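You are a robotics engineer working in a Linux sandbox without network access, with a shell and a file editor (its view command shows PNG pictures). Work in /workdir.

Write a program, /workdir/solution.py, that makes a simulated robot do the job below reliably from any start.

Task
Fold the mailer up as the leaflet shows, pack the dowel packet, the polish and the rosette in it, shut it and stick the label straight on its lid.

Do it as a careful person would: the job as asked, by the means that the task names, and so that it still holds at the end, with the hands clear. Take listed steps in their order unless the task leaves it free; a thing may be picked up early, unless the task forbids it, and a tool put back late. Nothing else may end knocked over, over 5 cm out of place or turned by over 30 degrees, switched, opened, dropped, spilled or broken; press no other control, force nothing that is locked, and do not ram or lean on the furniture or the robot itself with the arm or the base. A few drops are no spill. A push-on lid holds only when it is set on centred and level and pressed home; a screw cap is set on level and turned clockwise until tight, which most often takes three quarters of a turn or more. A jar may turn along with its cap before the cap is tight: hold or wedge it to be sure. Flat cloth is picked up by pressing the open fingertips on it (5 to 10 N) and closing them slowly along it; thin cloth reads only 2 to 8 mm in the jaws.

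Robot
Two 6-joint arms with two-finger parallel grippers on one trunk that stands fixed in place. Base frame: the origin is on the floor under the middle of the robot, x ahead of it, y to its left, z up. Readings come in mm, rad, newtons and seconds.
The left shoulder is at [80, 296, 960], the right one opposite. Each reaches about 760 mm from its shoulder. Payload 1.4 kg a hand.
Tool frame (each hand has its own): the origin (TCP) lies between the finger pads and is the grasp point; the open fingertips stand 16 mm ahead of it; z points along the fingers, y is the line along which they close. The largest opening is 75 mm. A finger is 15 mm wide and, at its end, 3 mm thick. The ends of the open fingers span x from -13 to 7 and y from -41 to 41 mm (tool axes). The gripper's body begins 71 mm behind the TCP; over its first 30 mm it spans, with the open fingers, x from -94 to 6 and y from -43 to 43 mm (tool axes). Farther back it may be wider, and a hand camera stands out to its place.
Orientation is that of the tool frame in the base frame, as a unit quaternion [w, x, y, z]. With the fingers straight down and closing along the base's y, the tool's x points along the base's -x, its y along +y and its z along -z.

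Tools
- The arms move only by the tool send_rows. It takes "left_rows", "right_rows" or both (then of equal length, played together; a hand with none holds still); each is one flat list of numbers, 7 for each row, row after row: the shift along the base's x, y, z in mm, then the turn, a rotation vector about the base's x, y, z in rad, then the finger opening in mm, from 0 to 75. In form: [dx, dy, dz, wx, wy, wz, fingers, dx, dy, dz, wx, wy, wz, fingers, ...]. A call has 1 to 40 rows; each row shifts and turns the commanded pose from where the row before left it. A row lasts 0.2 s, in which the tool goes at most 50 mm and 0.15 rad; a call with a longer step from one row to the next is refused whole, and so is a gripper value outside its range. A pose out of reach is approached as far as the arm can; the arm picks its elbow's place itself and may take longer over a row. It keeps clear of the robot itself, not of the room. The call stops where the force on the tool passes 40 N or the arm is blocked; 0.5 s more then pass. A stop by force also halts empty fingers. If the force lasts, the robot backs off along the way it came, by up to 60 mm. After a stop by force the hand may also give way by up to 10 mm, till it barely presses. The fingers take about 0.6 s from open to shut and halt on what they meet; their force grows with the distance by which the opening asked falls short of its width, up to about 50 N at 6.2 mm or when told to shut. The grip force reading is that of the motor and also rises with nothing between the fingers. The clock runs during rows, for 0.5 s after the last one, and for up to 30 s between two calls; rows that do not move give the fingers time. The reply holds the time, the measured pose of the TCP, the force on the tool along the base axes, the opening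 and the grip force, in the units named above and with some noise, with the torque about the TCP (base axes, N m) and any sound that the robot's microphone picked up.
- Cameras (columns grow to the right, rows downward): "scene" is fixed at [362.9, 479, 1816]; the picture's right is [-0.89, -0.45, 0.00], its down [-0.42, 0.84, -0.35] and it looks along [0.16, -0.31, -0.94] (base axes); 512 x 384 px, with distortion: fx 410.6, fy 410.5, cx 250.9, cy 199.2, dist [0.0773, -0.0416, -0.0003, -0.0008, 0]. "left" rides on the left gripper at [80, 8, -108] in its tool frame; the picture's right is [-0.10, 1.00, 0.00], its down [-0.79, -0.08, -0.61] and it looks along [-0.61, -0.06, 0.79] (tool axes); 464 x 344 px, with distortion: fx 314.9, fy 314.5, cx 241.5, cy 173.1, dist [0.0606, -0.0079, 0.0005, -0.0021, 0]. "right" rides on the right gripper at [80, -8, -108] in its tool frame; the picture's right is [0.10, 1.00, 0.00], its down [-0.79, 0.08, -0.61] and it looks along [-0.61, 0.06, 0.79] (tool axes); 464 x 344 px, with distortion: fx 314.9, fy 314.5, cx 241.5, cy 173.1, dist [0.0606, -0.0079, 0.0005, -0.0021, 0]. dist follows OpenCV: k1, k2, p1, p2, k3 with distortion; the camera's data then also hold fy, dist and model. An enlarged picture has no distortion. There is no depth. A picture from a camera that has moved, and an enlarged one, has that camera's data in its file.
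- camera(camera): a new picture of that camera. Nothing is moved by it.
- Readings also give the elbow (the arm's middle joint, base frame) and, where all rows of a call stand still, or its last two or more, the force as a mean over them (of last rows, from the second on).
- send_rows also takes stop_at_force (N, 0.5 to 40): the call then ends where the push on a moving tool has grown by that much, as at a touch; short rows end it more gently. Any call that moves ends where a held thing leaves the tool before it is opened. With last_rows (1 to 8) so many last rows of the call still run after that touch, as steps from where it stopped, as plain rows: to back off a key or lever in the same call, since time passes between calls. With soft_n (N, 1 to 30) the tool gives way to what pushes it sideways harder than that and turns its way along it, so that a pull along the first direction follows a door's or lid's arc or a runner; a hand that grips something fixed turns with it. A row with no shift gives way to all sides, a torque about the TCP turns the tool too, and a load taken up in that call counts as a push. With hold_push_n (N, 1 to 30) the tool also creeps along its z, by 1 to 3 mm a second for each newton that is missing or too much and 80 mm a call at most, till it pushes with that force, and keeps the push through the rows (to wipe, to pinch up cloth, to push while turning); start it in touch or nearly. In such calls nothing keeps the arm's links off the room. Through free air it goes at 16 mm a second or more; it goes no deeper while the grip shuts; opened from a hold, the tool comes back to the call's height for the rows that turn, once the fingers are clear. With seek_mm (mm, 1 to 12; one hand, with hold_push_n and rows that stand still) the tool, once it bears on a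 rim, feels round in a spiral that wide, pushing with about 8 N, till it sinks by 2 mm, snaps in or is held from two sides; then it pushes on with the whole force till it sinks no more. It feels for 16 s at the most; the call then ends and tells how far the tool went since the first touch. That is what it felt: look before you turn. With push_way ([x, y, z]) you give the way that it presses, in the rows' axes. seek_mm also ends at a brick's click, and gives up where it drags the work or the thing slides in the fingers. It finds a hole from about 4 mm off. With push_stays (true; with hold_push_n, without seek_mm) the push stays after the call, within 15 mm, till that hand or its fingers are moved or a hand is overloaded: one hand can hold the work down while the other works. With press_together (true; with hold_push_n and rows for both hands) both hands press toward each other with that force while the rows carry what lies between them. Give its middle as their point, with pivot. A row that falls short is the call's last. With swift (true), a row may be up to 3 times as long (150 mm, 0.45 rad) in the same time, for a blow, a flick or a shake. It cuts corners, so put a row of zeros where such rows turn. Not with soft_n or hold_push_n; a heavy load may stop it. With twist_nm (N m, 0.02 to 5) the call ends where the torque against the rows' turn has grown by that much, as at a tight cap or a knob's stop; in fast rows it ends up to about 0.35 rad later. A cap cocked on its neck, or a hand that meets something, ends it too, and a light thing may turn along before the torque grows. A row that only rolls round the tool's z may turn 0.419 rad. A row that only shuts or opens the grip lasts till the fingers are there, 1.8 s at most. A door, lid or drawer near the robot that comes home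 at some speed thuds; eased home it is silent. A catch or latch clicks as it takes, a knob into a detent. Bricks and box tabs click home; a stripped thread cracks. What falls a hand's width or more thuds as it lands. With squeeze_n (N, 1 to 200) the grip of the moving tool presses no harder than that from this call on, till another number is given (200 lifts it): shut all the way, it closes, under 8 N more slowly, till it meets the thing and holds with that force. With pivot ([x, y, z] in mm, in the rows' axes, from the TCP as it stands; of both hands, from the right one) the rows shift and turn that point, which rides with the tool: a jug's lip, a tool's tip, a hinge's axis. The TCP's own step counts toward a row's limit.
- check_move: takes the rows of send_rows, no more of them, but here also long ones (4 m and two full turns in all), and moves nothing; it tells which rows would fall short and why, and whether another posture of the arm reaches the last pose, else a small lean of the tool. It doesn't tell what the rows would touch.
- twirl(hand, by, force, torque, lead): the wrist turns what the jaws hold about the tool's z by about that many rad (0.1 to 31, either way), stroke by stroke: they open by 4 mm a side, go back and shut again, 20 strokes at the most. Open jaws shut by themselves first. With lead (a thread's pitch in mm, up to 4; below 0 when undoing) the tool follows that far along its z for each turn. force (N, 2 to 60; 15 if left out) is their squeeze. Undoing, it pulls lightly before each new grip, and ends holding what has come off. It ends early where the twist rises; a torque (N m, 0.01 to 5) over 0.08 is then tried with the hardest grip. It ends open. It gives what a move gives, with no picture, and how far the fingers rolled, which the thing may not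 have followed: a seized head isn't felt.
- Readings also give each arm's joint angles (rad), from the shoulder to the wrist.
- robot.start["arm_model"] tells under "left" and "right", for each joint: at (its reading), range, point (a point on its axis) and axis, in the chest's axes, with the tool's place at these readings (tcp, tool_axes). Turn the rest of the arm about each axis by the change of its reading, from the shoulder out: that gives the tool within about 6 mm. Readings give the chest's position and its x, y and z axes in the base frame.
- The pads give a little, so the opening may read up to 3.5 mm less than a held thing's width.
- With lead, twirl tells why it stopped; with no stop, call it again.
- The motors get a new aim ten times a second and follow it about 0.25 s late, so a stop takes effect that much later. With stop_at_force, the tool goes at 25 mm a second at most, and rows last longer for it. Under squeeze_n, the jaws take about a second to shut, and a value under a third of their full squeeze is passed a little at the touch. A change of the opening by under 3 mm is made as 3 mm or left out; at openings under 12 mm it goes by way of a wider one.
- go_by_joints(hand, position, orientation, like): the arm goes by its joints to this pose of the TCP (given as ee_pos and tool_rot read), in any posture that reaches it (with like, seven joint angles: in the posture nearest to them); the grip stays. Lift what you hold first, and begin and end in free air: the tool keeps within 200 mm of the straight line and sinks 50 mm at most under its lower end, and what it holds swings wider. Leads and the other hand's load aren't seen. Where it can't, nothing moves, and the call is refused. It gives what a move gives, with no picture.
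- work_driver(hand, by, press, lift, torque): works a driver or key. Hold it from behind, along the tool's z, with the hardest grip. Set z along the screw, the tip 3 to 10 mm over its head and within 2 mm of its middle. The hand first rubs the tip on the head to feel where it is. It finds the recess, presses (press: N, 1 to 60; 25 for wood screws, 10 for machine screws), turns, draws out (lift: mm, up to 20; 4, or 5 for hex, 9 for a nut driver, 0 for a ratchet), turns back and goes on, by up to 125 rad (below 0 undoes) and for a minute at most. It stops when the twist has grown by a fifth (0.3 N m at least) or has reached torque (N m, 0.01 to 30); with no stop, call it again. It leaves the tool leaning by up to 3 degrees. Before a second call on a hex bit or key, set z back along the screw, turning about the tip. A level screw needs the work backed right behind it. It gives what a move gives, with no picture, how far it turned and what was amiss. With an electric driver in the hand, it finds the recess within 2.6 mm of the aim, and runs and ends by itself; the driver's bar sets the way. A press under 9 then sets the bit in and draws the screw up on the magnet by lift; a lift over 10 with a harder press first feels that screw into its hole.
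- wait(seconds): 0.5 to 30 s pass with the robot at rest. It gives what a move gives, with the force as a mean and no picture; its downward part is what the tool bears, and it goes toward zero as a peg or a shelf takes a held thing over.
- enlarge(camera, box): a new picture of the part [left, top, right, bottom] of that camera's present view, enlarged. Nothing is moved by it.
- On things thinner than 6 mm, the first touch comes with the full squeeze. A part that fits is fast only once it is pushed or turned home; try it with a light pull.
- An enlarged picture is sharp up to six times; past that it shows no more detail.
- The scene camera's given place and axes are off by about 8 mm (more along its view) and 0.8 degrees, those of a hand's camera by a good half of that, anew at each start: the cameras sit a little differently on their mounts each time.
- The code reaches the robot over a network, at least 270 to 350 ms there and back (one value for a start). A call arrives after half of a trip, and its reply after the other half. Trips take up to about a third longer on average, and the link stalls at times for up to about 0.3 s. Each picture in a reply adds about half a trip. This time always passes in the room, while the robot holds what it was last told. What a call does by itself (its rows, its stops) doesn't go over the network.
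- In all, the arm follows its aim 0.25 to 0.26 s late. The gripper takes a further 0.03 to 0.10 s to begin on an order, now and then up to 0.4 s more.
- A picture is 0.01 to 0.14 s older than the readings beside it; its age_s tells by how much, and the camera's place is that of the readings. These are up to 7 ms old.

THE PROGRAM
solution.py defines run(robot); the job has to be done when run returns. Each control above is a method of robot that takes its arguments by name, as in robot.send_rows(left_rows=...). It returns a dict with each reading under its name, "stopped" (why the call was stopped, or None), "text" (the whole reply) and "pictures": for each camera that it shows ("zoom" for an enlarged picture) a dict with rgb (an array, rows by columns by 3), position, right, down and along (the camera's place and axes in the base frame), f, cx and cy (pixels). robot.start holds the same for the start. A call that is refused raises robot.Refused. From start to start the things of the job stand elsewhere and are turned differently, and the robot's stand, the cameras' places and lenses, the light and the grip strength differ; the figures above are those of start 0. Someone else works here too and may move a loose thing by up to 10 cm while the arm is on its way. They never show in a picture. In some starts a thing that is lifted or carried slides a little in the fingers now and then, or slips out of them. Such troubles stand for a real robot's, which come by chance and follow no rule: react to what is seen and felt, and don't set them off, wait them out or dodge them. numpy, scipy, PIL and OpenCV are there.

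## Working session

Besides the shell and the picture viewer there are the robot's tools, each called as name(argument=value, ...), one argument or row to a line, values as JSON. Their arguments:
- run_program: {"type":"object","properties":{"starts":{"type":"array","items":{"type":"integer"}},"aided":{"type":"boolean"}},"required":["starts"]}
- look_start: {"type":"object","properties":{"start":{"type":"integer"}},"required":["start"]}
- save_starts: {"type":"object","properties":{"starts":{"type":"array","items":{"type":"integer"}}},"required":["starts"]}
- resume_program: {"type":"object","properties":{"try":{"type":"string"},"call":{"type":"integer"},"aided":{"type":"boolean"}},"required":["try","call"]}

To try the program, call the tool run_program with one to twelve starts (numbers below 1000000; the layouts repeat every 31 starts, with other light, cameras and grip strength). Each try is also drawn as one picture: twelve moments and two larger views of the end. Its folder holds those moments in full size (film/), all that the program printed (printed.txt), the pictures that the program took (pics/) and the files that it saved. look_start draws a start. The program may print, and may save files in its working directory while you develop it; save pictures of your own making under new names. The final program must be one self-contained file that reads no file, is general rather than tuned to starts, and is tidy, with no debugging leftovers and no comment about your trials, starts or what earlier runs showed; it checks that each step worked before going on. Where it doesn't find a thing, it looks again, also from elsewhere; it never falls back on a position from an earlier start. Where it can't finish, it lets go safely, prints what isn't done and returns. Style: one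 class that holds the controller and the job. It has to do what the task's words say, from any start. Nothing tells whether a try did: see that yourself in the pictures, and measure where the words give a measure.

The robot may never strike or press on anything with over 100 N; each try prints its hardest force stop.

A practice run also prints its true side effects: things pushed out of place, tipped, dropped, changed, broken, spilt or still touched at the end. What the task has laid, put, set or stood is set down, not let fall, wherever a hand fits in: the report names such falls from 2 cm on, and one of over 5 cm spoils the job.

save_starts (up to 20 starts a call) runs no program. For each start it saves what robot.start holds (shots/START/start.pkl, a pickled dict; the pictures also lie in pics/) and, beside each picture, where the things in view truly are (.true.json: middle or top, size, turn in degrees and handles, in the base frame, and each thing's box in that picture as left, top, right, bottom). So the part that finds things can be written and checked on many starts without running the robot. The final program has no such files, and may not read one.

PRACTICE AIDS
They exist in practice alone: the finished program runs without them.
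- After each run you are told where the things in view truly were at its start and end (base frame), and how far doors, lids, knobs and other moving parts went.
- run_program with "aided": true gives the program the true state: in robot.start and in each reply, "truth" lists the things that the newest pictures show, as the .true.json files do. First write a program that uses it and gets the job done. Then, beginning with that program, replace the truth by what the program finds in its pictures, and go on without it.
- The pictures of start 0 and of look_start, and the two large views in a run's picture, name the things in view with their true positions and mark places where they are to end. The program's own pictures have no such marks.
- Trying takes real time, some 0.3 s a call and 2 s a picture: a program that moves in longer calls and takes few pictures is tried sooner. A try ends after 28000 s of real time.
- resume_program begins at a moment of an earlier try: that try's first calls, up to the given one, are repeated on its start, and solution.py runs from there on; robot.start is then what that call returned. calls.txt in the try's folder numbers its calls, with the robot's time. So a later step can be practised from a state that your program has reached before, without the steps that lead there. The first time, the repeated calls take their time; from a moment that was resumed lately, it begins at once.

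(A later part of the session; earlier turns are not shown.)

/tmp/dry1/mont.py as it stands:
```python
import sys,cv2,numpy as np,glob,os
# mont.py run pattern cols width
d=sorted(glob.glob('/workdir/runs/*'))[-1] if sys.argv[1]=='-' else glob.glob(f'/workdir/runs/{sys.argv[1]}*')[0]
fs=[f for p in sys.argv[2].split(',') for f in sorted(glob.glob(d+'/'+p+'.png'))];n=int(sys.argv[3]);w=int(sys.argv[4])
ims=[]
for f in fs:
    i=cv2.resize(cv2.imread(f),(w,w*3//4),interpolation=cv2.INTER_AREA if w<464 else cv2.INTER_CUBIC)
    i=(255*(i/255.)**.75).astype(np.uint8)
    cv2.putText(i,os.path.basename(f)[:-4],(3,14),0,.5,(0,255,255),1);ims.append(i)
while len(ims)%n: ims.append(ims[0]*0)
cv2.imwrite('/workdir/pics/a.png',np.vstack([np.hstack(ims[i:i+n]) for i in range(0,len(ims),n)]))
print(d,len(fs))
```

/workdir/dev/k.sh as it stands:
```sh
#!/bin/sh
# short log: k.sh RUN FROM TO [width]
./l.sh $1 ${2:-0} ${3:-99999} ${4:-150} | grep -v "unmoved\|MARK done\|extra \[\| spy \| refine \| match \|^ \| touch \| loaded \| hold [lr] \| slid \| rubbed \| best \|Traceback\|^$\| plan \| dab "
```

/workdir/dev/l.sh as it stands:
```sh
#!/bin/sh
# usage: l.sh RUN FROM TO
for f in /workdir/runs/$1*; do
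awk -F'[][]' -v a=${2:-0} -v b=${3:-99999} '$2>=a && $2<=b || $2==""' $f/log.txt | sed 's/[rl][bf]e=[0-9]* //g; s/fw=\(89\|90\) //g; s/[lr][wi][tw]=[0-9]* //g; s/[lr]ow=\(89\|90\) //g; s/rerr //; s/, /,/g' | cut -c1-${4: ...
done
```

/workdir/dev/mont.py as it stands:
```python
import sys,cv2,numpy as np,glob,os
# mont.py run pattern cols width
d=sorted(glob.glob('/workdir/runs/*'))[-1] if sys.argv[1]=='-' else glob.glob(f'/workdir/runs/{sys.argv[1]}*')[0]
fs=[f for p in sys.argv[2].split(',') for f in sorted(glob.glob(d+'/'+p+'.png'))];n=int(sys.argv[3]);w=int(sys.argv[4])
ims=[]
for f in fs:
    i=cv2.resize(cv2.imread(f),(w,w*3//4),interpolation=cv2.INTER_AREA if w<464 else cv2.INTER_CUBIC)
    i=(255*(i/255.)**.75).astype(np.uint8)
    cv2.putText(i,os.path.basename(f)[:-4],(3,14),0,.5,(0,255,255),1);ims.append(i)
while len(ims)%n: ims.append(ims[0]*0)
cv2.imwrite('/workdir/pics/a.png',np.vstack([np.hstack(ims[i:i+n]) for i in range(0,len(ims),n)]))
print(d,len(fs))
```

```bash
cd /workdir/dev; cat src/45_inspect.py
```

```text
    # ---------------------------------------------------------------- inspecting the folds

    def likeness(self, pics, fit):
        """How well a fit explains the pictures' edges and their card-coloured parts."""
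        total, frames = (fit["hit"] - 0.5).sum(), panel_frames(fit["angles"])
        for pic, (eye, R) in zip(pics, fit["cameras"]):
            if "card" not in pic:
                uv = np.argwhere(pic["hidden"][::7, ::7] == 0)[:, ::-1] * 7.0
                _, red, yellow = self.tints(pic)
                card = np.clip(np.minimum(red / 0.08, yellow / 0.12), 0, 1)
                pic["card"] = rays(uv, pic) @ pic["R"], sample(card, uv) - 0.5
            total += 0.6 * pic["card"][1][cast(eye, pic["card"][0] @ R.T, frames)[0] >= 0].sum()
        return total

    @staticmethod
    def surprises(before, after, names):
        """The creases that have turned far although they are not among those worked on."""
        return [name for name in NAMES[1:] if name not in names and "top" not in name and abs(after[name] - before[name]) > 22]

    def match(self, pics, starts, names):
        """The fit that explains the pictures best; where a panel fits badly, its crease is tried at other angles."""
        def attempt(start, reaches, shift):
            angles, caught = dict(start["angles"]), []
            for side in SIDES:
                angles.update(side_wall(side, angles[f"{side} outer wall"], bend_of(angles, side)))
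                if locked(angles, side) or side in self.latched:
                    angles.update(side_wall(side, 89, 178), **dict.fromkeys(row_and_ears(side), 89))
                    caught += [*row_and_ears(side), f"{side} inner wall"]
            if len(caught) == 8:
                angles.update({"front wall": 89.5, "back wall": 89.5})
                caught += ["front wall", "back wall"]
                if angles["lid"] > 30 and min(self.best[wing] for wing in LID_FLAPS[1:]) > 78:
                    angles.update(dict.fromkeys(LID_FLAPS[1:], 89))
                    caught += LID_FLAPS[1:]
                if angles["lid"] > 70:
                    angles.update(lid=min(angles["lid"], 91), tuck=180 - min(angles["lid"], 91))
                    caught.append("tuck")
            hinges = {name: 5 if name in names else 2.5 for name in creases if name not in caught and (
                name in names or max(abs(angles[n]) for n in (name, name.replace("inner wall", "wall top"))) > 3)}
            fit = self.fit_edges(pics, reaches, shift, hinges, {**start, "angles": angles})
            jumps = self.surprises(starts[-1]["angles"], fit["angles"], names)
            return {**fit, "score": self.likeness(pics, fit) - (3 if len(pics) == 1 else 15) * len(jumps)}

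        creases = [name for name in NAMES[1:] if not name.endswith("top")]
        best = max((attempt(start, (16, 10, 6, 3, 2), (6, 2)) for start in starts), key=lambda fit: fit["score"])
        for name in [name for name in creases if name.split()[0] not in self.latched or "wing" in name] * 2:
            own, carried = best["hit"][best["panel"] == NAMES.index(name)], best["hit"][RIDES[name][best["panel"]]]
            share = 0.9 if name in names and name in LID_FLAPS else 0.6
            if all(hits.sum() >= share * len(hits) - 1 for hits in (own, carried)) and (len(own) > 5 or name not in names):
                continue
            lever = ((RIM[RIDES[name][OWNER]] - PANELS[name]["hinge"]) @ PANELS[name]["out"]).max()
            angles = np.arange(-12 * name.endswith("ear"), 116, np.clip(1100 / lever, 7, 16))
            if name.endswith("inner wall"):
                angles = np.arange(0, 181, 15) - best["angles"][name.replace("inner wall", "wall top")]
            fits = [attempt({**best, "angles": {**best["angles"], name: a}}, (9, 3), (1, 0.3)) for a in angles]
            fit = attempt(max(fits, key=lambda fit: fit["score"]), (9, 5, 3, 2), (3, 1))
            # From some sides a flat flap looks just like one that is slightly raised.
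            raised = fit["angles"][name] + fit["angles"].get(name.replace("inner wall", "wall top"), 0) * ("inner" in name)
            untouched = name not in names and (RIDES[name].sum() == 1 or "outer" in name) and 4 < raised < 35
            if fit["score"] > best["score"] + 3 and not untouched:
                best = fit
        return attempt(best, (3, 2), (3, 1))

    def viewpoints(self, names):
        """Hands and postures from which these flaps show their angles well, the best first."""
        M, origin = box_frame(self.place)
        frames, groups = panel_frames(self.angles), {True: [], False: []}
        for name, (R, t) in frames.items():
            rim = PANELS[name]["rim"][::3] @ R.T + t
            groups[bool(set(PANELS[name]["chain"]) & set(names))].append(np.c_[rim, np.tile(R[:, 2], (len(rim), 1))])
        anchor = np.concatenate(groups[False])
        flaps, found = np.concatenate(groups[True] or [anchor]), []
        liking = (0, 1, 1, 0.3) if names else (0, 0.5, 0.9, 1)
        for hand in sorted(SIDES.keys() - self.carried):
            q, eyes, Rs = self.views(hand, origin + M @ flaps[:, :3].mean(0), 40, (250, 430), 2000)
            eyes, Rs = (eyes - origin) @ M, M.T @ Rs
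            sights = flaps[:, :3] - eyes[:, None]
            facing = np.abs(dot(unit(sights), flaps[:, 3:]))
            worth = self.in_view(hand, flaps[:, :3], eyes, Rs) * np.interp(facing, (0.2, 0.4, 0.75, 1), liking)
            worth *= np.interp(np.linalg.norm(sights, axis=-1), (250, 500), (1, 0.4))
            worth *= (0.3 + np.minimum(self.in_view(hand, anchor[:, :3], eyes, Rs).mean(1), 0.7))[:, None]
            for i in np.argsort(-worth.mean(1))[:25]:
                clear = cast(eyes[i], sights[i], frames)[1] > 0.96
                found.append(((worth[i] * clear).mean() - 0.03 * np.abs(q[i] - self.aim[hand]).max(), hand, q[i]))
        return [view[1:] for view in sorted(found, key=lambda view: -view[0])]

    def spot(self, starts):
        """The mailer's picture from above, and its place: where it is thought to be, else turned a little, else anyhow."""
        def glance(place):
            pics = [self.zoom(box_frame(place)[1] + 30 * Z, 560)]
            walls = {name: 4 for name in ("front wall", "back wall", "lid") if self.angles[name] > 3}
            fits = (self.fit_edges(pics, (16, 10, 6, 3, 2), (8, 3), walls, {**start, "place": place}) for start in starts)
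            return max((fit["hit"] for fit in fits), key=np.sum), pics, place

        best = glance(self.place)
        for yaws, odds in ((np.arange(-48, 49, 4), 1), (np.arange(52, 310, 4), 1.25)):
            if best[0].mean() < 0.6:
                found = self.find_blank(self.zoom(box_frame(self.place)[1], 900), self.place[2] + yaws)
                if found is not None and (seen := glance(found))[0].sum() > odds * best[0].sum():
                    best = seen
        return best[1:]

    def inspect(self, *outcomes):
        """Find the mailer's place and folds, from above and if need be with a hand's camera; outcomes are guesses."""
        names, tried = list({name for outcome in outcomes for name in outcome if not name.endswith("top")}), []
        starts = [dict(place=self.place, angles={**self.angles, **outcome}) for outcome in (*outcomes, {})]
        self.park(*SIDES)
        pics, found = self.spot(starts)
        starts += [{**start, "place": found} for start in starts if found is not self.place]
        while True:
            fit = self.match(pics, starts, names)
            doubtful = [name for name in names if fit["spread"].get(name, 0) > 2 + 3 * ("inner" in name)
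                        or (fit["angles"][name] < 25 and "inner" not in name or name in LID_FLAPS) and not tried
                        or fit["hit"][RIDES[name][fit["panel"]]].sum() < 0.5 * RIDES[name][fit["panel"]].sum()]
            doubtful += [] if tried else self.surprises(starts[-1]["angles"], fit["angles"], names)
            self.note("match", len(pics), fit["hit"].mean() * 100, fit["score"], doubtful)
            if fit["hit"].mean() > 0.5:
                self.place, self.angles = fit["place"], above_table(fit["angles"])
                if not doubtful or len(tried) == 2:
                    return
            if len(tried) == 4 or not self.look_over(doubtful, tried):
                if fit["hit"].mean() > 0.5:
                    return
                raise Failure("the mailer cannot be made out")
            pics.append(self.look(tried[-1][0]))
            starts = [fit] + [{**start, "place": self.place} for start in starts[:len(outcomes) + 1]]

    def look_over(self, names, tried):
        """Take a hand's camera to a view of these flaps that is not among those tried."""
        for hand, q in self.viewpoints(names):
            if not any(hand == other and np.abs(q - done).max() < 0.4 for other, done in tried):
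                try:
                    self.park(OTHER[hand])
                    self.travel(hand, q, 75)
                except Failure:
                    continue
                tried.append((hand, q))
                return True
        return False

    def check_unmoved(self):
        """Fail if the scene camera shows the mailer elsewhere than it is thought to be."""
        fit = self.fit_edges([self.zoom(box_frame(self.place)[1] + 30 * Z, 560)], (9, 6, 3, 2), (4, 1.5))
        self.note("unmoved?", fit["hit"].sum(), len(fit["hit"]), fit["place"] - self.place)
        if len(fit["hit"]) > 30 and (fit["hit"].mean() < 0.35 or np.linalg.norm((fit["place"] - self.place) * [1, 1, 2]) > 8):
            raise Failure("the mailer has been moved")

    def refine(self, hand):
        """Till a hand is parked, correct its calibration by how its own camera sees the mailer."""
        pic = self.look(hand)
        fit = self.fit_edges([pic], (14, 9, 6, 4, 3, 2))
        (eye, R), (M, origin), tip = fit["cameras"][0], box_frame(self.place), self.pose(hand)[0]
        error = origin + M @ (eye + R @ ((tip - pic["at"]) @ pic["R"])) - tip
        self.note("refine", hand, error @ M, fit["hit"].sum(), len(fit["hit"]))
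        if fit["hit"].sum() < max(20, 0.4 * len(fit["hit"])) or np.linalg.norm(error) > 9:
            return self.check_unmoved()
        self.fix[hand][6:9] += error
        self.corrected[hand] += error

    def wedged(self, hand, shift, folds):
        """How far the mailer has yielded, and the tuck's angle, as the hand that straddles lid and tuck sees them."""
        pic, tip, M = self.look(hand), self.pose(hand)[0], box_frame(self.place)[0]
        starts = [dict(place=self.place + M @ shift * [1, 1, 0], angles={**self.angles, "lid": folds["lid"] + lid, "tuck": tuck})
                  for lid, tuck in [*product((-12, -6, 0, 6), (80, 92, 102, 112)), *product((-24, -12, 0), (64,))]]
        fit = max((self.fit_edges([pic], (16, 10, 6, 3, 2), (4, 1), {"lid": 6, "tuck": 8}, start) for start in starts),
                  key=lambda fit: (fit["hit"] - 0.5).sum())
        eye, R = fit["cameras"][0]
        seen = self.tip(hand) - eye - R @ ((tip - pic["at"]) @ pic["R"])
        self.note("wedged", seen, fit["angles"]["lid"], fit["angles"]["tuck"], fit["hit"].sum(), len(fit["hit"]), "prop", self.tip(OTHER[hand]))
        if fit["hit"].mean() < 0.5:
            return shift, folds["tuck"]
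        return shift + limited(seen - shift, 8), fit["angles"]["tuck"]
```

```bash
cd /workdir/dev; sed -n '/def fit_edges/,/^    def /p' src/30_vision.py; sed -n '/^def panel_frames/,/^def above_table/p' src/10_head.py;  sed -n '/^def above_table/,/^def /p' src/10_head.py; sed -n '/def find_blank/,/^    def /p' src/*.py; cat vis.py
```

```text
    def fit_edges(self, pics, reaches, shift=(0, 0), hinges=None, start=None):
        """Fit the mailer's place, some folds and the cameras' poses to pictures, each within its spread."""
        hinges, start = hinges or {}, start or dict(place=self.place, angles=self.angles)
        n = 3 + len(hinges)
        spread = np.r_[shift[0], shift[0], shift[1], list(hinges.values()),
                       np.repeat([pic["doubt"] for pic in pics], 3)] + 1e-6
        x = np.zeros(len(spread))
        x[n:n + len(start.get("mounts", ()))] = start.get("mounts", ())

        def state():
            M, origin = box_frame(start["place"] + x[:3])
            folds = {name: start["angles"][name] + a for name, a in zip(hinges, x[3:])}
            return start["place"] + x[:3], {**start["angles"], **folds}, [
                ((pic["at"] + pic["R"] @ own[:3] - origin) @ M, M.T @ pic["R"] @ exp(own[3:]))
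                for pic, own in zip(pics, x[n:].reshape(-1, 6))]

        for reach in reaches:
            (place, angles, cameras), rows = state(), []
            frames = panel_frames(angles)
            for i, (pic, (eye, R)) in enumerate(zip(pics, cameras)):
                edges = self.outline(pic, eye, R, frames)
                offsets, clear = self.evidence(pic, edges, reach)
                j = np.argmax(np.minimum(clear, 3 + clear / 4) * np.exp(-0.5 * (offsets / reach) ** 2), 1)
                j = j.clip(1, len(offsets) - 2)
                a, b, c = (clear[np.arange(len(j)), j + step] for step in (-1, 0, 1))
                offset = offsets[j] + 0.5 * np.clip(0.5 * (a - c) / np.minimum(a - 2 * b + c, -1e-3), -1, 1)
                P, d = edges["point"], (edges["point"] - eye) @ R
                moves = [*(box_frame(place)[0][:2] @ R), np.radians(cross(Z, P)) @ R]
                for name in hinges:
                    axes, t = frames[name]
                    swing = cross(axes @ PANELS[name]["axis"], P - axes @ PANELS[name]["hinge"] - t)
                    moves.append(np.radians(swing) @ R * RIDES[name][edges["panel"], None])
                moves += [-axis for axis in (X, Y, Z)] + [-cross(axis, d) for axis in (X, Y, Z)]
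                J = np.zeros((len(P), len(x)))
                J[:, np.r_[:n, n + 6 * i:n + 6 * i + 6]] = np.stack(
                    [dot(pixel(d + 1e-5 * move, pic) - edges["uv"], edges["out"]) / 1e-5 for move in moves], 1)
                weight = (b > 1) * np.where(edges["kind"] == SHADE, 0.08, 0.25)
                rows.append((J, offset, weight, np.maximum(1.2, 0.8 * pic["f"] / d[:, 2]), edges["panel"], b))
            J, offset, weight, leeway, panel, clear = (np.concatenate(part) for part in zip(*rows))
            change = np.zeros(len(x))
            for _ in range(6):
                w = weight / (1 + ((offset - J @ change) / max(0.5, reach / 5)) ** 2) / max(0.5, reach / 3) ** 2
                H = J.T @ (J * w[:, None])
                change = np.linalg.solve(H + np.diag(spread ** -2), J.T @ (w * offset) - x * spread ** -2)
            x += change
        place, angles, cameras = state()
        return dict(place=place, angles=angles, cameras=cameras, mounts=x[n:], H=H, panel=panel,
                    spread=dict(zip(hinges, np.sqrt(np.diag(np.linalg.inv(H + np.diag(spread ** -2))))[3:])),
                    hit=np.clip(clear - 0.5, 0, 1) * (np.abs(offset - J @ change) < leeway))

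    # ---------------------------------------------------------------- calibration

    def sight(self, pic):
def panel_frames(angles):
    """For each panel, the turn and shift that take it from the flat blank to its folded place."""
    frames = {}
    for name, panel in PANELS.items():
        R, t = frames.get(panel["parent"], (np.eye(3), 0 * Z))
        folded = R @ turn(panel["axis"], angles.get(name, 0))
        frames[name] = folded, t + (R - folded) @ panel["hinge"]
    return frames


def card_points(angles):
    return np.concatenate([PANELS[name]["points"] @ R.T + t for name, (R, t) in panel_frames(angles).items()])


def placed(angles, name, point):
    """Where a point of a panel, given in the flat blank's frame, has got to."""
    R, t = panel_frames(angles)[name]
    return R @ point + t


def touching(angles, name, point, R, lead):
    """Where a pad's tip is when its finger touches a panel's face near a point on it, and the way that it pushes.

    The finger is the one on the side of the tool's y given by lead; with lead 0 the fingers are shut."""
    (axes, shift), face = panel_frames(angles)[name], -1 if point[2] else 1
    finger = np.concatenate([FINGER * [1, side, 1] for side in ([lead] if lead else [1, -1])]) @ R.T @ axes
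    depth = (face * finger[over(name, finger + point), 2]).max(initial=0)
    return axes @ (point - face * depth * Z) + shift, face * axes[:, 2]


def sole(R, opening=0.0):
    """How far the fingers' lowest corner lies below the middle of their tips, for one or many sets of axes."""
    return -(np.concatenate([FINGER * [1, s, 1] + s * opening / 2 * Y for s in (1, -1)]) @ R[..., 2, :].T).min(0)


def finger_gap(card, tips, Rs, openings):
    """How near the fingers come to a tree of the card's points, up to 7 mm, in one or many poses."""
    local = np.concatenate([FINGER * [1, s, 1] + np.multiply.outer(openings, [s * Y / 2]) for s in (1, -1)], -2)
    return card.query(tips[..., None, :] + local @ Rs.swapaxes(-1, -2), distance_upper_bound=7)[0].min(-1, initial=7)


def gaps_between(balls, path):
    """How near each ball of an arm, in one or many postures, comes to those of another arm along its path."""
    distances = [(cdist(other, balls.reshape(-1, 3)) - RADII[:, None]).min(0) for other in path]
    return np.min(distances, 0).reshape(balls.shape[:-1]) - RADII


def limited(v, most):
    return v * min(1, most / (np.linalg.norm(v) + 1e-9))


def span(rest):
    """How far a crease that rests at an angle bends on before it gives way."""
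    return max(rest, 0) * (1 / KEEPS - 1) + GIVE


def spring(name, rest, angle):
    """The moment with which a crease resists at an angle."""
    return PANELS[name]["moment"] * np.clip((angle - rest) / span(rest), 0.02, 1)


def sprung(angle):
    """The angle to which a crease springs back from this one."""
    return KEEPS * (angle - GIVE)


def bowed(angles, names, point, push):
    """The angles of the creases between a push on a point and the crease that it works on."""
    panels = {name: PANELS[name] for name in names}
    return {name: angles[name] + span(angles[name]) * min(push * (point - p["hinge"]) @ p["out"] / p["moment"], 1)
            for name, p in panels.items()}


def needed_press(holds, openings, tips, forces):
    """How hard each of some points must be held down, for the mailer neither to slide nor to tip under these pushes.

    The nearer a point is to a corner of its panel, the more easily the mailer turns round it."""
    radius = 0.8 * ((93.2, 51.6) - np.abs(holds[:, :2])).max(1) + openings / 4 + 3
    twist = np.abs(cross(tips - holds[:, None], forces)[..., 2]) / np.maximum(radius, 1)[:, None]
    press = (forces[:, 2] + (np.linalg.norm(forces[:, :2], axis=1) + twist) / 0.55).max(1)
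    for way, edge in ((X, 93.2), (-X, 93.2), (Y, 51.6), (-Y, 51.6)):
        tipping = (forces[:, 2] * (edge - tips @ way) + forces @ way * tips[:, 2]).max()
        lever = edge - holds @ way
        hinged = tipping + forces[:, 2].max() * 60 * (lever < -53) - 65
        press = np.maximum(press, np.where(lever > 0, (tipping - 50) / np.maximum(lever, 1), hinged))
    return press


def side_wall(side, outer, bend):
    """A side wall's three angles, from the first and the sum of the other two."""
    top = np.interp(bend, (0, 75, 180), (0, 72, 86))
    return {f"{side} outer wall": outer, f"{side} wall top": top, f"{side} inner wall": bend - top}


def bend_of(angles, side):
    return angles[f"{side} wall top"] + angles[f"{side} inner wall"]


def row_and_ears(side):
    return [f"{side} {part}" for part in ("outer wall", "back ear", "front ear")]


def locked(angles, side):
    """Only its tab keeps a side wall upright."""
    return angles[f"{side} outer wall"] > 78


def above_table(angles):
def above_table(angles):
    """A back wall that seems to slope down is level; its lid ends just as high."""
    dip = min(angles["back wall"], 0)
    return {**angles, "back wall": angles["back wall"] - dip, "lid": angles["lid"] + 1.35 * dip}


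def pushed_back(angles):
    def find_blank(self, pic, yaws=range(-180, 180, 4)):
        """The mailer's place, by its shape among all that is coloured like card."""
        _, red, yellow = self.tints(pic)
        card = np.clip(np.minimum(red / 0.08, yellow / 0.12), 0, 1) - 0.5
        view = sample(card * (pic["hidden"] == 0), project(GRID, pic)).astype(np.float32)
        points, best = card_points(self.angles) - BALANCE, (-1, None)
        sight = (MIDDLE if self.place is None else box_frame(self.place)[1]) - pic["at"]
        for yaw in yaws:
            shape, turned = np.zeros((161, 161), np.uint8), points @ turn(Z, yaw).T
            shape[tuple(np.round(80 + (turned - np.outer(turned[:, 2], sight / sight[2]))[:, :2] / CELL).astype(int).T)] = 1
            shape = cv2.morphologyEx(shape, cv2.MORPH_CLOSE, disc(2))
            kernel = 2.5 * shape - 1.5 * cv2.dilate(shape, disc(5))
            scores = cv2.filter2D(view, -1, kernel / np.abs(kernel).sum(), borderType=cv2.BORDER_CONSTANT)
            if scores.max() > best[0]:
                middle = GRID.reshape(-1, 3)[scores.argmax()] - turn(Z, yaw) @ BALANCE
                best = scores.max(), vec(middle[0], middle[1], yaw)
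        return best[1] if best[0] > 0.2 else None

    def card_mask(self, pic):
from wrap import *
import re
def checks(run):
    d=glob.glob(f'/workdir/runs/{run}*')[0];L=open(d+'/log.txt').read().split('\n');nm=1
    P=sorted(glob.glob(d+'/p*.pic'));S=sorted(int(re.findall(r'st_(\d+)',f)[0]) for f in glob.glob(d+'/st_*.pkl'))
    for i,l in enumerate(L):
        if ' match ' in l: nm=int(l.split()[2])
        if ' seen ' in l and '| true' in l:
            n=int(l[1:l.index(']')]);what=L[i+1].split('MARK ')[1].split(' t ')[0] if 'MARK' in L[i+1] else '~'
            a,b=l.split('| true');f=lambda x:{k:int(v) for k,v in re.findall(r'(\w+)=(-?\d+)',x)}
            yield dict(run=run,n=n,what=what,seen=f(a),true=f(b),pics=[p for p in P if int(os.path.basename(p)[1:5])<=n][-nm:],state=max([k for k in S if k<=n] or [S[0]]))
def redo(c,prior=None,talk=False):
    s=loadstate(c['run'],c['state']);pics=[loadpic(p) for p in c['pics']]
    s.place,s.angles=pics[0]['place'],dict(prior or pics[0]['angles']);out=()
    if c['what'] not in('~','relocated') and not c['what'].startswith('STEP'):
        for nf in (s.next_folds,s.next_flaps):
            s.tries.clear()
            for f in nf(pics[0]['angles'],s.best):
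                if f[0]==c['what']: out=f[3]
    q=iter(pics[1:]);s.park=lambda*a:None;s.zoom=lambda*a:pics[0];s.look=lambda*a:next(q)
    def over(names,tried):
        if len(tried)+1>=len(pics): return False
        tried.append(('left',0));return True
    s.look_over=over;s.note=s.say if talk else lambda*a:None
    s.inspect(*out);return s
def draw(s,pics,fit):
    out=[]
    for pic,(eye,R) in zip(pics,fit['cameras']):
        im=cv2.resize(pic['rgb'][:,:,::-1],(512,384));k=np.array([512/pic['rgb'].shape[1],384/pic['rgb'].shape[0]])
        e=s.outline(pic,eye,R,panel_frames(fit['angles']));n=sum(o[1] for o in out)
        for uv,h in zip(e['uv'],fit['hit'][n:]): cv2.circle(im,tuple((uv*k).astype(int).tolist()),1,(0,255,0) if h>.4 else (0,0,255),-1)
        out.append((im,len(e['uv'])))
    return [o[0] for o in out]
def show(rows):
    w=max(map(len,rows));cv2.imwrite('/workdir/pics/a.png',np.vstack([np.hstack(r+[0*r[0]]*(w-len(r))) for r in rows]))
def spied(c,**k):
    fits=[];m=MailerJob.match
    def match(s,pics,*a): f=m(s,pics,*a);fits.append((list(pics),f));return f
    MailerJob.match=match
    try: s=redo(c,**k)
    finally: MailerJob.match=m
    return s,fits
def get(r,n): return next(c for c in checks(r) if c['n']==n)
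```

```bash
cd /workdir/dev; ./l.sh 104_start72 190 300 200 | grep -v "extra \[\|^ \|^$" | head -60; ls /workdir/runs/104_start72 | tr '\n' ' ' | cut -c1-1800
```

```text
[190] match 1 75.8 303.4 []
[190] seen [431.7,318.2,35.1] fw=22 bw=28 l=16 | true t=0 (([431.0,327.0,743.0],35.0),([433.0,324.0,741.0],35.0)) 1.3
[190] MARK relocated t 624.5 cpu 80 10:53
[190] fold raise the back wall 6.3
[190] plan left (0.0,-64,(45,45),0,-1) 6.3 [-178.3,-6.3,7.8] [0.5,0.4,-0.7] [-0.6,0.8,0.0] 36.0 12.4
[193] refine right [-3.9,-1.6,-0.1] 150.9 181
[195] hold r tipM [-184.5,-6.7,1.7] err [-6.2,-0.3,-6.0] 1.2 F [-2.3,-0.6,16.0] g 35.9
[197] refine left [-2.6,-0.9,-1.0] 119.5 134
[215] peek fw=21 lbe=-13 bw=142 l=42 t=0 | in ([431.0,327.0,743.0],35.0)
[218] MARK done t 706.2 cpu 83 10:55
[221] match 1 79.7 376.6 []
[221] seen [433.2,318.7,35.1] fw=22 bw=85 l=19 | true  (([431.0,327.0,743.0],35.0),([433.0,324.0,742.0],35.0)) 1.2
[221] MARK raise the back wall t 716.7 cpu 84 10:55
[221] fold raise the front wall None
[222] best -67.5 6 160
[222] target [343.2,333.7,327.6] -53.8 ('left',10,[343.0,334.0,-32.0],[15.0,25.0,182.0])
[224] refine left [-1.8,4.2,-1.1] 79.0 92
[230] slid l tipM [17.1,21.0,185.7] err [2.1,-3.6,3.8] 1.2 F [1.9,-1.0,0.7] g 1.9
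[231] slid l tipM [17.0,23.1,186.2] err [2.0,-1.6,4.3] 0.8 F [1.9,0.7,1.9] g 1.9
[232] slid l tipM [17.4,24.0,185.9] err [2.4,-0.7,4.0] 1.0 F [1.2,-0.1,0.8] g 1.9
[240] match 1 37.9 137.8 []
[242] match 2 30.9 457.5 []
[244] match 3 28.6 781.8 []
[246] match 4 27.8 1026.9 []
[248] match 5 28.2 1317.0 []
[248] FAILURE the mailer cannot be made out ['fold_tray','fold_once','relocate','check','inspect']
[255] match 1 36.1 132.2 []
[257] match 2 31.6 459.4 []
[259] match 3 28.9 774.5 []
[261] match 4 24.7 1020.0 []
[263] match 5 26.4 1230.3 []
[263] FAILURE the mailer cannot be made out ['check','inspect']
[269] match 1 38.9 140.8 []
[271] match 2 33.1 422.6 []
[273] match 3 30.9 727.4 []
[275] match 4 28.8 1114.9 []
[277] match 5 25.6 1425.0 []
[277] FAILURE the mailer cannot be made out ['check','inspect']
[284] match 1 39.8 140.9 ['right inner wall']
[286] match 2 36.8 192.6 []
[290] match 3 31.8 472.1 []
[292] match 4 31.1 829.9 []
[294] match 5 27.8 1059.4 []
[294] FAILURE the mailer cannot be made out ['check','inspect']
[300] match 1 37.3 135.1 []
job.Failure: the mailer cannot be made out
calls.txt film film.png log.txt p0004s.pic p0004s.png p0005s.pic p0005s.png p0006s.pic p0006s.png p0007s.pic p0007s.png p0009l.pic p0009l.png p0011l.pic p0011l.png p0013l.pic p0013l.png p0015l.pic p0015l.png p0017l.pic p0017l.png p0019l.pic p0019l.png p0021l.pic p0021l.png p0023l.pic p0023l.png p0025l.pic p0025l.png p0027l.pic p0027l.png p0030s.pic p0030s.png p0033r.pic p0033r.png p0035r.pic p0035r.png p0037r.pic p0037r.png p0039r.pic p0039r.png p0041r.pic p0041r.png p0043r.pic p0043r.png p0045r.pic p0045r.png p0047r.pic p0047r.png p0049r.pic p0049r.png p0051r.pic p0051r.png p0053s.pic p0053s.png p0054s.pic p0054s.png p0055s.pic p0055s.png p0056s.pic p0056s.png p0059r.pic p0059r.png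 p0066l.pic p0066l.png p0075s.pic p0075s.png p0083s.pic p0083s.png p0089s.pic p0089s.png p0092l.pic p0092l.png p0097r.pic p0097r.png p0102l.pic p0102l.png p0111s.pic p0111s.png p0117s.pic p0117s.png p0119l.pic p0119l.png p0123r.pic p0123r.png p0137l.pic p0137l.png p0152s.pic p0152s.png p0160s.pic p0160s.png p0161s.pic p0161s.png p0164l.pic p0164l.png p0173l.pic p0173l.png p0175l.pic p0175l.png p0177l.pic p0177l.png p0179l.pic p0179l.png p0181l.pic p0181l.png p0183l.pic p0183l.png p0190s.pic p0190s.png p0193r.pic p0193r.png p0197l.pic p0197l.png p0215s.pic p0215s.png p0221s.pic p0221s.png p0222s.pic p0222s.png p0224l.pic p0224l.png p0236s.pic p0236s.png p0237s.pic p0237s.png p0238s.pic p0238s.png p0239s.pic p0239s.png p0240s.pic p0240s.png p0242l.pic p0242l.png p0244l.pic p0244l.png p0246l.pic p0246l.png p0248l.pic p0248l.png p0251s.pic p0251s.png p0252s.pic p0252s.png p0253s.pic p0253s.png p0254s.pic p0254s.png p0255s.pic p0255s.png p0257l.pic p0257l.png p0259l.pic p0259l.png p0261l.pic p0261l.png p0263l.pic p0263l.png p0265s.pic p0265s.png p0266s.pic p0266s.png p0267s.pic p0267s.png p0268s.p
```

```bash
cd /workdir/dev; python3 mont.py 104_start72 'p0221s,p0236s,p0237s,p0240s,p0242l,p0244l' 3 512; grep -n "true" /workdir/runs/104_start72/log.txt | tail -3 | cut -c1-300
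```

```text
/workdir/runs/104_start72 6
86:[190] seen [431.7, 318.2, 35.1] fw=22 bw=28 l=16 | true t=0 (([431.0, 327.0, 743.0], 35.0), ([433.0, 324.0, 741.0], 35.0)) 1.3
112:[221] seen [433.2, 318.7, 35.1] fw=22 bw=85 l=19 | true  (([431.0, 327.0, 743.0], 35.0), ([433.0, 324.0, 742.0], 35.0)) 1.2
167:    t=time.process_time();s.inspect(*outcomes);s.say('seen',s.place,' '.join(f'{short(n)}={a:.0f}' for n,a in s.angles.items() if abs(a)>.5),'| true',s.tang(),s.tplace(),round(time.process_time()-t,1))
```

View /workdir/pics/a.png

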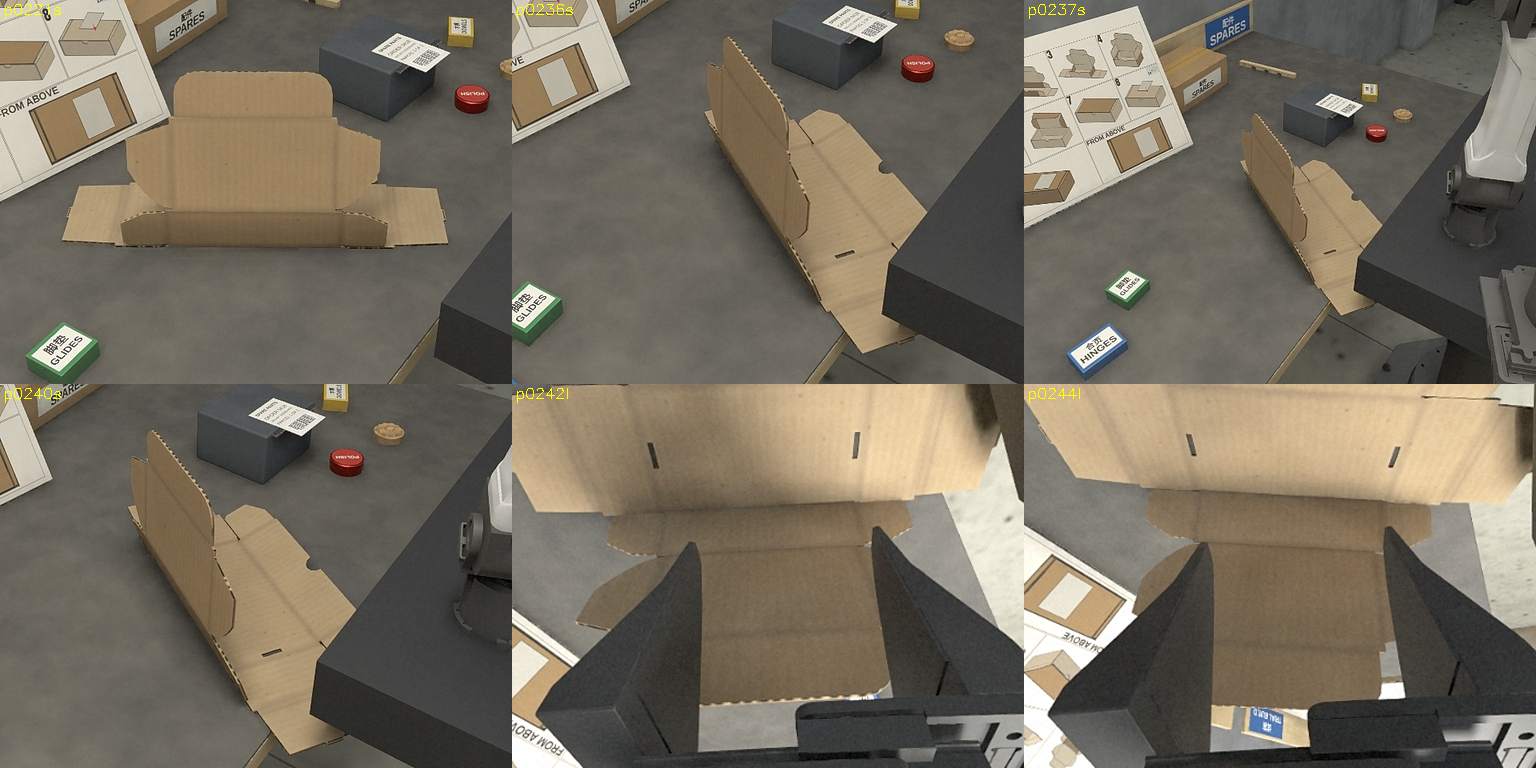

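```bash
cd /workdir/dev; ./k.sh 104_start79 465 1210 230 | head -150
```

```text
[465] seen [426.0,148.2,257.0] fw=83 bw=78 l=19 rw=58 | true (([424.0,152.0,743.0],-103.0),([420.0,152.0,742.0],-103.0)) 1.4
[465] MARK set the front wall upright t 1544.2 cpu 334 11:19
[465] fold lift the left outer wall 5.4
[479] up l tipM [-115.1,-38.7,82.5] err [15.5,-11.7,-7.2] 4.0 F [-0.5,0.3,-1.7] g 69.6
[480] peek fw=82 bw=77 low=0 l=18 | in ([424.0,152.0,743.0],-103.0)
[487] up l tipM [-123.8,-31.8,82.3] err [6.8,-4.8,-7.3] 2.0 F [-2.0,0.7,-0.3] g 69.8
[488] peek fw=82 bw=77 low=28 | in ([424.0,152.0,743.0],-103.0)
[496] seen [426.1,148.3,257.0] fw=83 bw=78 l=19 rw=59 low=14 | true fw=82 low=8 l=18 t=0 (([424.0,152.0,743.0],-103.0),([420.0,153.0,741.0],-103.0)) 5.6
[496] MARK lift the left outer wall t 1643.2 cpu 343 11:20
[496] fold turn in the right back ear 5.9
[515] peek fw=82 bw=66 l=18 rw=57 | in ([424.0,152.0,743.0],-103.0)
[520] seen [426.1,148.3,257.0] fw=83 bw=66 l=20 rw=58 low=12 | true (([424.0,152.0,743.0],-103.0),([421.0,153.0,741.0],-103.0)) 1.0
[520] MARK turn in the right back ear t 1722.2 cpu 348 11:22
[520] fold set the back wall upright 14.9
[536] peek fw=82 bw=79 low=8 l=18 rw=57 t=0 | in ([424.0,152.0,743.0],-103.0)
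[541] seen [426.2,148.4,257.0] fw=83 bw=80 l=19 rw=58 low=12 | true (([425.0,152.0,743.0],-103.0),([421.0,153.0,741.0],-103.0)) 0.9
[541] MARK set the back wall upright t 1789.2 cpu 353 11:23
[541] fold crease the left outer wall 1.4
[546] STOPPED stopped in row 9 (right hand): the arm was blocked (hand on something outside); the commanded pose is now the measured one
[556] entered l tipM [-178.4,-0.3,46.0] err [1.2,-0.3,0.4] 0.9 F [-2.7,0.9,-0.9] g 0.0
[575] peek fw=79 bw=79 low=42 | in ([425.0,151.0,743.0],-103.0)
[582] seen [426.3,147.3,256.6] fw=80 bw=79 l=20 rw=59 low=43 | true fw=79 bw=79 low=42 l=18 t=0 (([425.0,151.0,743.0],-103.0),([421.0,152.0,741.0],-103.0)) 5.1
[582] MARK crease the left outer wall t 1900.1 cpu 361 11:25
[582] fold crease the left outer wall 0.4
[593] entered l tipM [-110.6,-0.2,87.7] err [0.5,-0.2,-0.8] 0.5 F [-0.2,1.3,-1.4] g 0.0
[609] peek fw=78 bw=79 low=20 | in ([425.0,151.0,743.0],-103.0)
[616] seen [426.6,147.3,256.5] fw=79 bw=79 l=21 rw=59 low=21 | true fw=78 bw=79 low=20 l=18 t=0 (([425.0,151.0,743.0],-103.0),([421.0,152.0,741.0],-103.0)) 4.7
[616] MARK crease the left outer wall t 2000.0 cpu 369 11:27
[616] fold lift the right outer wall None
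[618] target [471.6,192.3,286.5] 90.9 ('right',10,[472.0,192.0,287.0],[24.0,-60.0,38.0])
[632] seen [467.8,192.6,286.7] fw=83 bw=79 l=20 rw=59 low=19 | true low=16 (([466.0,199.0,743.0],-73.0),([462.0,198.0,741.0],-73.0)) 0.9
[632] MARK relocated t 2082.4 cpu 402 11:29
[632] fold lift the right outer wall 7.2
[644] up r tipM [123.1,-34.4,72.4] err [-6.6,-7.4,-12.9] 1.5 F [3.3,-2.3,0.5] g 70.2
[645] peek fw=82 row=20 bw=78 rw=57 | in ([466.0,199.0,743.0],-73.0)
[652] seen [467.5,193.1,286.5] fw=83 bw=79 l=20 rw=59 low=19 row=14 | true fw=82 row=4 bw=78 l=18 rw=57 t=0 (([466.0,199.0,743.0],-73.0),([462.0,198.0,741.0],-73.0)) 7.1
[652] MARK lift the right outer wall t 2159.6 cpu 413 11:30
[652] fold crease the right outer wall 5.7
[665] entered r tipM [181.0,-3.5,40.6] err [1.7,-3.5,-6.3] 0.9 F [0.1,-0.3,-1.2] g 0.0
[683] peek fw=80 row=19 bw=64 low=16 | in ([466.0,199.0,743.0],-73.0)
[694] seen [468.0,193.3,286.5] fw=80 bw=66 l=18 rw=63 low=19 row=21 | true fw=80 row=19 bw=64 l=18 rw=63 t=0 (([466.0,199.0,743.0],-73.0),([462.0,198.0,741.0],-73.0)) 5.8
[694] MARK crease the right outer wall t 2281.5 cpu 423 11:33
[694] fold set the back wall upright 14.2
[703] STOPPED stopped in row 8 (right hand): the arm was blocked (hand on something outside); the commanded pose is now the measured one
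[719] peek fw=80 row=19 bw=87 lw=0 l=18 rw=63 | in ([466.0,199.0,743.0],-73.0)
[725] seen [467.9,192.9,286.6] fw=81 bw=86 l=18 rw=64 low=18 row=20 | true low=16 lw=0 (([466.0,199.0,743.0],-73.0),([462.0,198.0,741.0],-73.0)) 1.7
[725] MARK set the back wall upright t 2378.3 cpu 428 11:34
[725] fold roll the left outer wall -6.7
[725] fold roll the right outer wall 3.6
[748] STOPPED stopped in row 13 (right hand): the held thing left the tool; the commanded pose is now the measured one
[750] pinched r tipM [89.8,-3.0,29.9] err [-2.4,-0.2,-0.1] 0.7 F [-1.0,0.1,-0.3] g 5.1
[751] peek fw=73 bw=75 low=17 | in ([468.0,201.0,743.0],-71.0)
[754] STOPPED stopped in row 6 (right hand): the arm was blocked; the commanded pose is now the measured one
[756] STOPPED stopped in row 10 (right hand): the arm was blocked; the commanded pose is now the measured one
[758] eased r tipM [91.5,-4.6,27.3] err [2.1,-1.4,-1.6] 0.6 F [0.4,-0.8,1.9] g 12.0
[760] pinched r tipM [90.9,-2.5,28.4] err [-0.4,1.5,2.6] 0.3 F [1.9,-0.8,6.9] g 5.1
[761] peek fw=73 bw=74 low=17 | in ([470.0,201.0,743.0],-71.0)
[763] STOPPED stopped in row 8 (right hand): the arm was blocked; the commanded pose is now the measured one
[765] STOPPED stopped in row 9 (right hand): the arm was blocked; the commanded pose is now the measured one
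[767] STOPPED stopped in row 9 (right hand): the arm was blocked; the commanded pose is now the measured one
[769] eased r tipM [93.3,-4.4,26.1] err [3.3,-1.8,-1.6] 0.9 F [2.7,-1.5,-0.4] g 12.2
[771] pinched r tipM [91.3,-3.7,26.0] err [-0.1,0.3,0.2] 0.5 F [1.7,-1.3,6.1] g 5.1
[772] peek fw=72 bw=73 low=17 | in ([471.0,201.0,743.0],-71.0)
[774] STOPPED stopped in row 8 (right hand): the arm was blocked; the commanded pose is now the measured one
[776] STOPPED stopped in row 9 (right hand): the arm was blocked; the commanded pose is now the measured one
[778] STOPPED stopped in row 9 (right hand): the arm was blocked; the commanded pose is now the measured one
[780] eased r tipM [93.7,-3.6,24.6] err [1.4,-0.5,-0.4] 0.4 F [2.4,-0.7,0.5] g 11.4
[782] pinched r tipM [91.5,-3.5,26.2] err [0.2,0.5,0.4] 0.1 F [0.4,2.9,-0.1] g 5.1
[783] peek fw=72 bw=73 low=17 | in ([472.0,201.0,743.0],-71.0)
[785] STOPPED stopped in row 8 (right hand): the arm was blocked; the commanded pose is now the measured one
[787] STOPPED stopped in row 9 (right hand): the arm was blocked; the commanded pose is now the measured one
[789] STOPPED stopped in row 9 (right hand): the arm was blocked; the commanded pose is now the measured one
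[791] eased r tipM [95.6,-4.0,24.3] err [3.3,-0.7,-0.5] 0.8 F [1.8,-1.9,0.4] g 11.0
[793] pinched r tipM [91.3,-4.6,25.0] err [0.0,-0.6,-0.9] 0.2 F [3.6,-3.7,0.8] g 5.1
[794] peek fw=72 riw=-1 bw=71 low=17 | in ([472.0,201.0,743.0],-72.0)
[796] STOPPED stopped in row 8 (right hand): the arm was blocked; the commanded pose is now the measured one
[798] STOPPED stopped in row 9 (right hand): the arm was blocked; the commanded pose is now the measured one
[800] STOPPED stopped in row 9 (right hand): the arm was blocked; the commanded pose is now the measured one
[802] eased r tipM [93.2,-6.6,22.7] err [2.5,-1.7,-1.3] 0.8 F [1.3,-1.1,0.9] g 9.9
[804] pinched r tipM [92.8,-5.0,24.4] err [1.5,-1.0,-1.5] 0.7 F [2.6,-0.4,0.3] g 5.1
[805] peek fw=71 riw=-1 bw=70 low=17 | in ([473.0,200.0,743.0],-71.0)
[807] STOPPED stopped in row 8 (right hand): the arm was blocked; the commanded pose is now the measured one
[809] STOPPED stopped in row 9 (right hand): the arm was blocked; the commanded pose is now the measured one
[811] STOPPED stopped in row 9 (right hand): the arm was blocked; the commanded pose is now the measured one
[813] eased r tipM [96.9,-5.6,21.8] err [3.4,-1.8,-1.8] 0.9 F [1.4,-1.5,-0.1] g 12.2
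[826] seen [474.8,194.6,288.0] fw=66 bw=71 l=19 rw=63 low=17 row=49 | true fw=65 row=50 bw=70 l=17 rw=63 t=0 (([473.0,201.0,743.0],-71.0),([469.0,199.0,741.0],-71.0)) 11.0
[826] MARK roll the right outer wall t 2659.5 cpu 448 11:42
[826] fold turn in the left front ear -12.0
[828] target [444.8,119.6,603.0] 79.3 ('left',7,[445.0,120.0,243.0],[-30.0,-69.0,33.0])
[841] seen [430.9,132.9,244.1] fw=83 bw=72 l=19 rw=62 low=15 row=49 | true  (([429.0,135.0,743.0],-115.0),([426.0,137.0,741.0],-115.0)) 1.9
[841] MARK relocated t 2755.4 cpu 506 11:44
[841] fold turn in the left front ear -9.9
[864] peek fw=72 row=49 bw=71 low=15 | in ([430.0,135.0,743.0],-115.0)
[870] seen [430.9,132.6,244.1] fw=74 bw=72 l=19 rw=63 low=17 row=49 | true  (([430.0,135.0,743.0],-115.0),([426.0,137.0,741.0],-115.0)) 1.1
[870] MARK turn in the left front ear t 2844.6 cpu 512 11:46
[870] fold set the front wall upright 11.0
[877] TEXT right hand out of reach,approached as far as the arm can: row 4 (row 4: the arm would meet the other arm; short by 8.0 mm and 0.017 rad)
[878] TEXT right hand out of reach,approached as far as the arm can: row 6 (row 6: the arm would meet the other arm; short by 7.0 mm and 0.017 rad)
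[879] TEXT right hand out of reach,approached as far as the arm can: row 2 (row 2: the arm would meet the other arm; short by 4.0 mm and 0.0 rad)
[880] FAILURE the right arm met something on its way ['fold_tray','fold_once','carry_out','go','travel']
[884] seen [431.0,132.6,244.1] fw=74 bw=72 l=19 rw=63 low=19 row=49 | true (([430.0,135.0,743.0],-115.0),([426.0,137.0,741.0],-115.0)) 0.3
[884] fold crease the right outer wall 6.1
[893] entered r tipM [113.8,0.2,92.2] err [0.5,0.2,-1.0] 0.1 F [2.3,-0.1,0.1] g 0.0
[909] peek fw=72 row=16 bw=64 low=14 | in ([430.0,135.0,743.0],-116.0)
[913] seen [431.4,132.8,244.1] fw=73 bw=67 l=17 rw=69 low=20 row=25 | true  (([430.0,135.0,743.0],-116.0),([426.0,137.0,741.0],-116.0)) 1.3
[913] MARK crease the right outer wall t 2989.2 cpu 522 11:49
[913] fold set the back wall upright 16.6
[929] peek fw=72 row=16 bw=74 l=17 rw=75 | in ([430.0,136.0,743.0],-116.0)
[934] seen [431.7,132.8,244.1] fw=73 bw=66 l=15 rw=69 low=20 row=25 | true  (([430.0,135.0,743.0],-115.0),([427.0,137.0,741.0],-115.0)) 1.5
[934] MARK set the back wall upright t 3054.9 cpu 527 11:50
[934] fold roll the left outer wall 10.1
[962] pinched l tipM [-81.7,-3.0,24.3] err [7.3,1.0,-6.6] 2.5 F [0.1,0.9,-5.4] g 26.2
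[963] peek fw=73 row=16 bw=67 | in ([430.0,136.0,743.0],-116.0)
[964] eased l tipM [-79.3,-1.8,22.5] err [2.3,1.2,-1.7] 0.5 F [-0.3,0.5,3.7] g 32.0
[966] pinched l tipM [-83.6,-2.5,24.8] err [5.4,1.5,-1.0] 1.8 F [1.8,1.8,0.1] g 21.9
[967] peek fw=74 row=16 bw=67 | in ([430.0,136.0,743.0],-115.0)
[968] eased l tipM [-81.9,-1.2,25.5] err [1.7,1.3,0.7] 0.8 F [-1.3,-1.2,3.3] g 25.6
[970] pinched l tipM [-84.3,-0.1,26.7] err [4.6,3.9,0.9] 1.6 F [-0.1,3.3,1.1] g 20.8
[971] peek fw=75 row=16 bw=68 | in ([430.0,136.0,743.0],-115.0)
[972] eased l tipM [-82.1,-0.3,28.0] err [2.2,-0.2,1.3] 1.0 F [-0.5,-1.5,3.4] g 25.9
[974] pinched l tipM [-85.7,0.3,28.6] err [3.2,4.3,2.8] 1.9 F [2.3,1.0,4.0] g 17.0
[975] peek fw=76 row=16 bw=69 | in ([430.0,136.0,743.0],-115.0)
[976] eased l tipM [-83.4,0.7,30.4] err [2.3,0.3,1.8] 0.7 F [0.5,-2.2,3.0] g 24.0
[978] pinched l tipM [-86.9,0.6,28.4] err [2.1,4.6,2.6] 1.6 F [1.4,-1.1,1.8] g 15.4
[979] peek fw=77 row=16 bw=71 | in ([430.0,136.0,743.0],-115.0)
[980] eased l tipM [-84.3,1.0,30.6] err [2.6,0.3,2.2] 1.0 F [-0.3,-1.7,1.5] g 22.2
[982] pinched l tipM [-89.0,0.9,30.7] err [-0.0,4.9,4.8] 1.2 F [1.6,-0.3,4.6] g 9.8
[983] peek fw=78 row=16 bw=73 | in ([430.0,136.0,743.0],-116.0)
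[988] eased l tipM [-86.4,-1.9,19.2] err [-0.3,2.3,-0.8] 0.5 F [-0.1,-0.6,2.1] g 16.3
[1003] seen [432.1,134.2,244.1] fw=80 bw=77 l=13 rw=69 row=24 | true fw=79 bw=78 low=85 lw=0 l=10 t=0 (([431.0,136.0,743.0],-116.0),([427.0,138.0,741.0],-116.0)) 23.6
[1003] MARK roll the left outer wall t 3248.5 cpu 556 11:55
[1003] fold roll the right outer wall -12.7
[1005] target [477.1,209.2,281.6] 38.1 ('left',7,[477.0,209.0,282.0],[-30.0,-59.0,36.0])
[1015] seen [470.4,209.0,281.1] fw=83 bw=78 l=15 rw=68 row=22 | true low=84 lw=0 (([469.0,213.0,743.0],-78.0),([465.0,212.0,741.0],-78.0)) 1.8
[1015] MARK relocated t 3340.7 cpu 599 11:56
[1015] fold roll the right outer wall 6.5
[1042] STOPPED stopped in row 14 (right hand): the held thing left the tool; the commanded pose is now the measured one
[1043] pinched r tipM [86.8,-15.6,33.3] err [-1.9,-0.2,0.1] 0.3 F [0.2,-0.3,-0.2] g 5.3
[1044] peek | in ([476.0,226.0,743.0],-77.0)
[1049] eased r tipM [91.2,-14.6,32.5] err [0.8,4.3,5.8] 1.3 F [-1.0,1.8,1.3] g 11.5
[1051] pinched r tipM [87.6,-17.3,32.2] err [0.6,-1.4,6.3] 0.5 F [2.9,-4.8,2.6] g 5.1
[1052] peek | in ([479.0,227.0,743.0],-77.0)
[1057] eased r tipM [89.8,-18.2,31.2] err [2.9,4.2,5.3] 1.4 F [0.8,1.9,-1.5] g 11.5
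[1059] pinched r tipM [87.3,-18.8,31.2] err [-0.6,-3.4,5.3] 0.9 F [1.2,-1.7,9.7] g 5.1
[1060] peek | in ([481.0,230.0,744.0],-76.0)
[1065] eased r tipM [91.2,-19.6,29.8] err [1.3,3.4,5.4] 1.6 F [-0.3,-0.2,0.8] g 11.2
[1067] pinched r tipM [87.3,-20.7,29.5] err [-0.4,-5.2,3.7] 1.4 F [1.2,-3.4,7.3] g 5.3
[1068] peek | in ([484.0,233.0,744.0],-75.0)
[1073] eased r tipM [91.0,-21.3,28.8] err [1.0,3.7,6.2] 1.2 F [-0.9,2.8,1.2] g 11.0
[1075] pinched r tipM [87.2,-22.7,28.4] err [-1.6,-5.9,2.5] 1.4 F [4.5,-7.9,3.1] g 5.4
```

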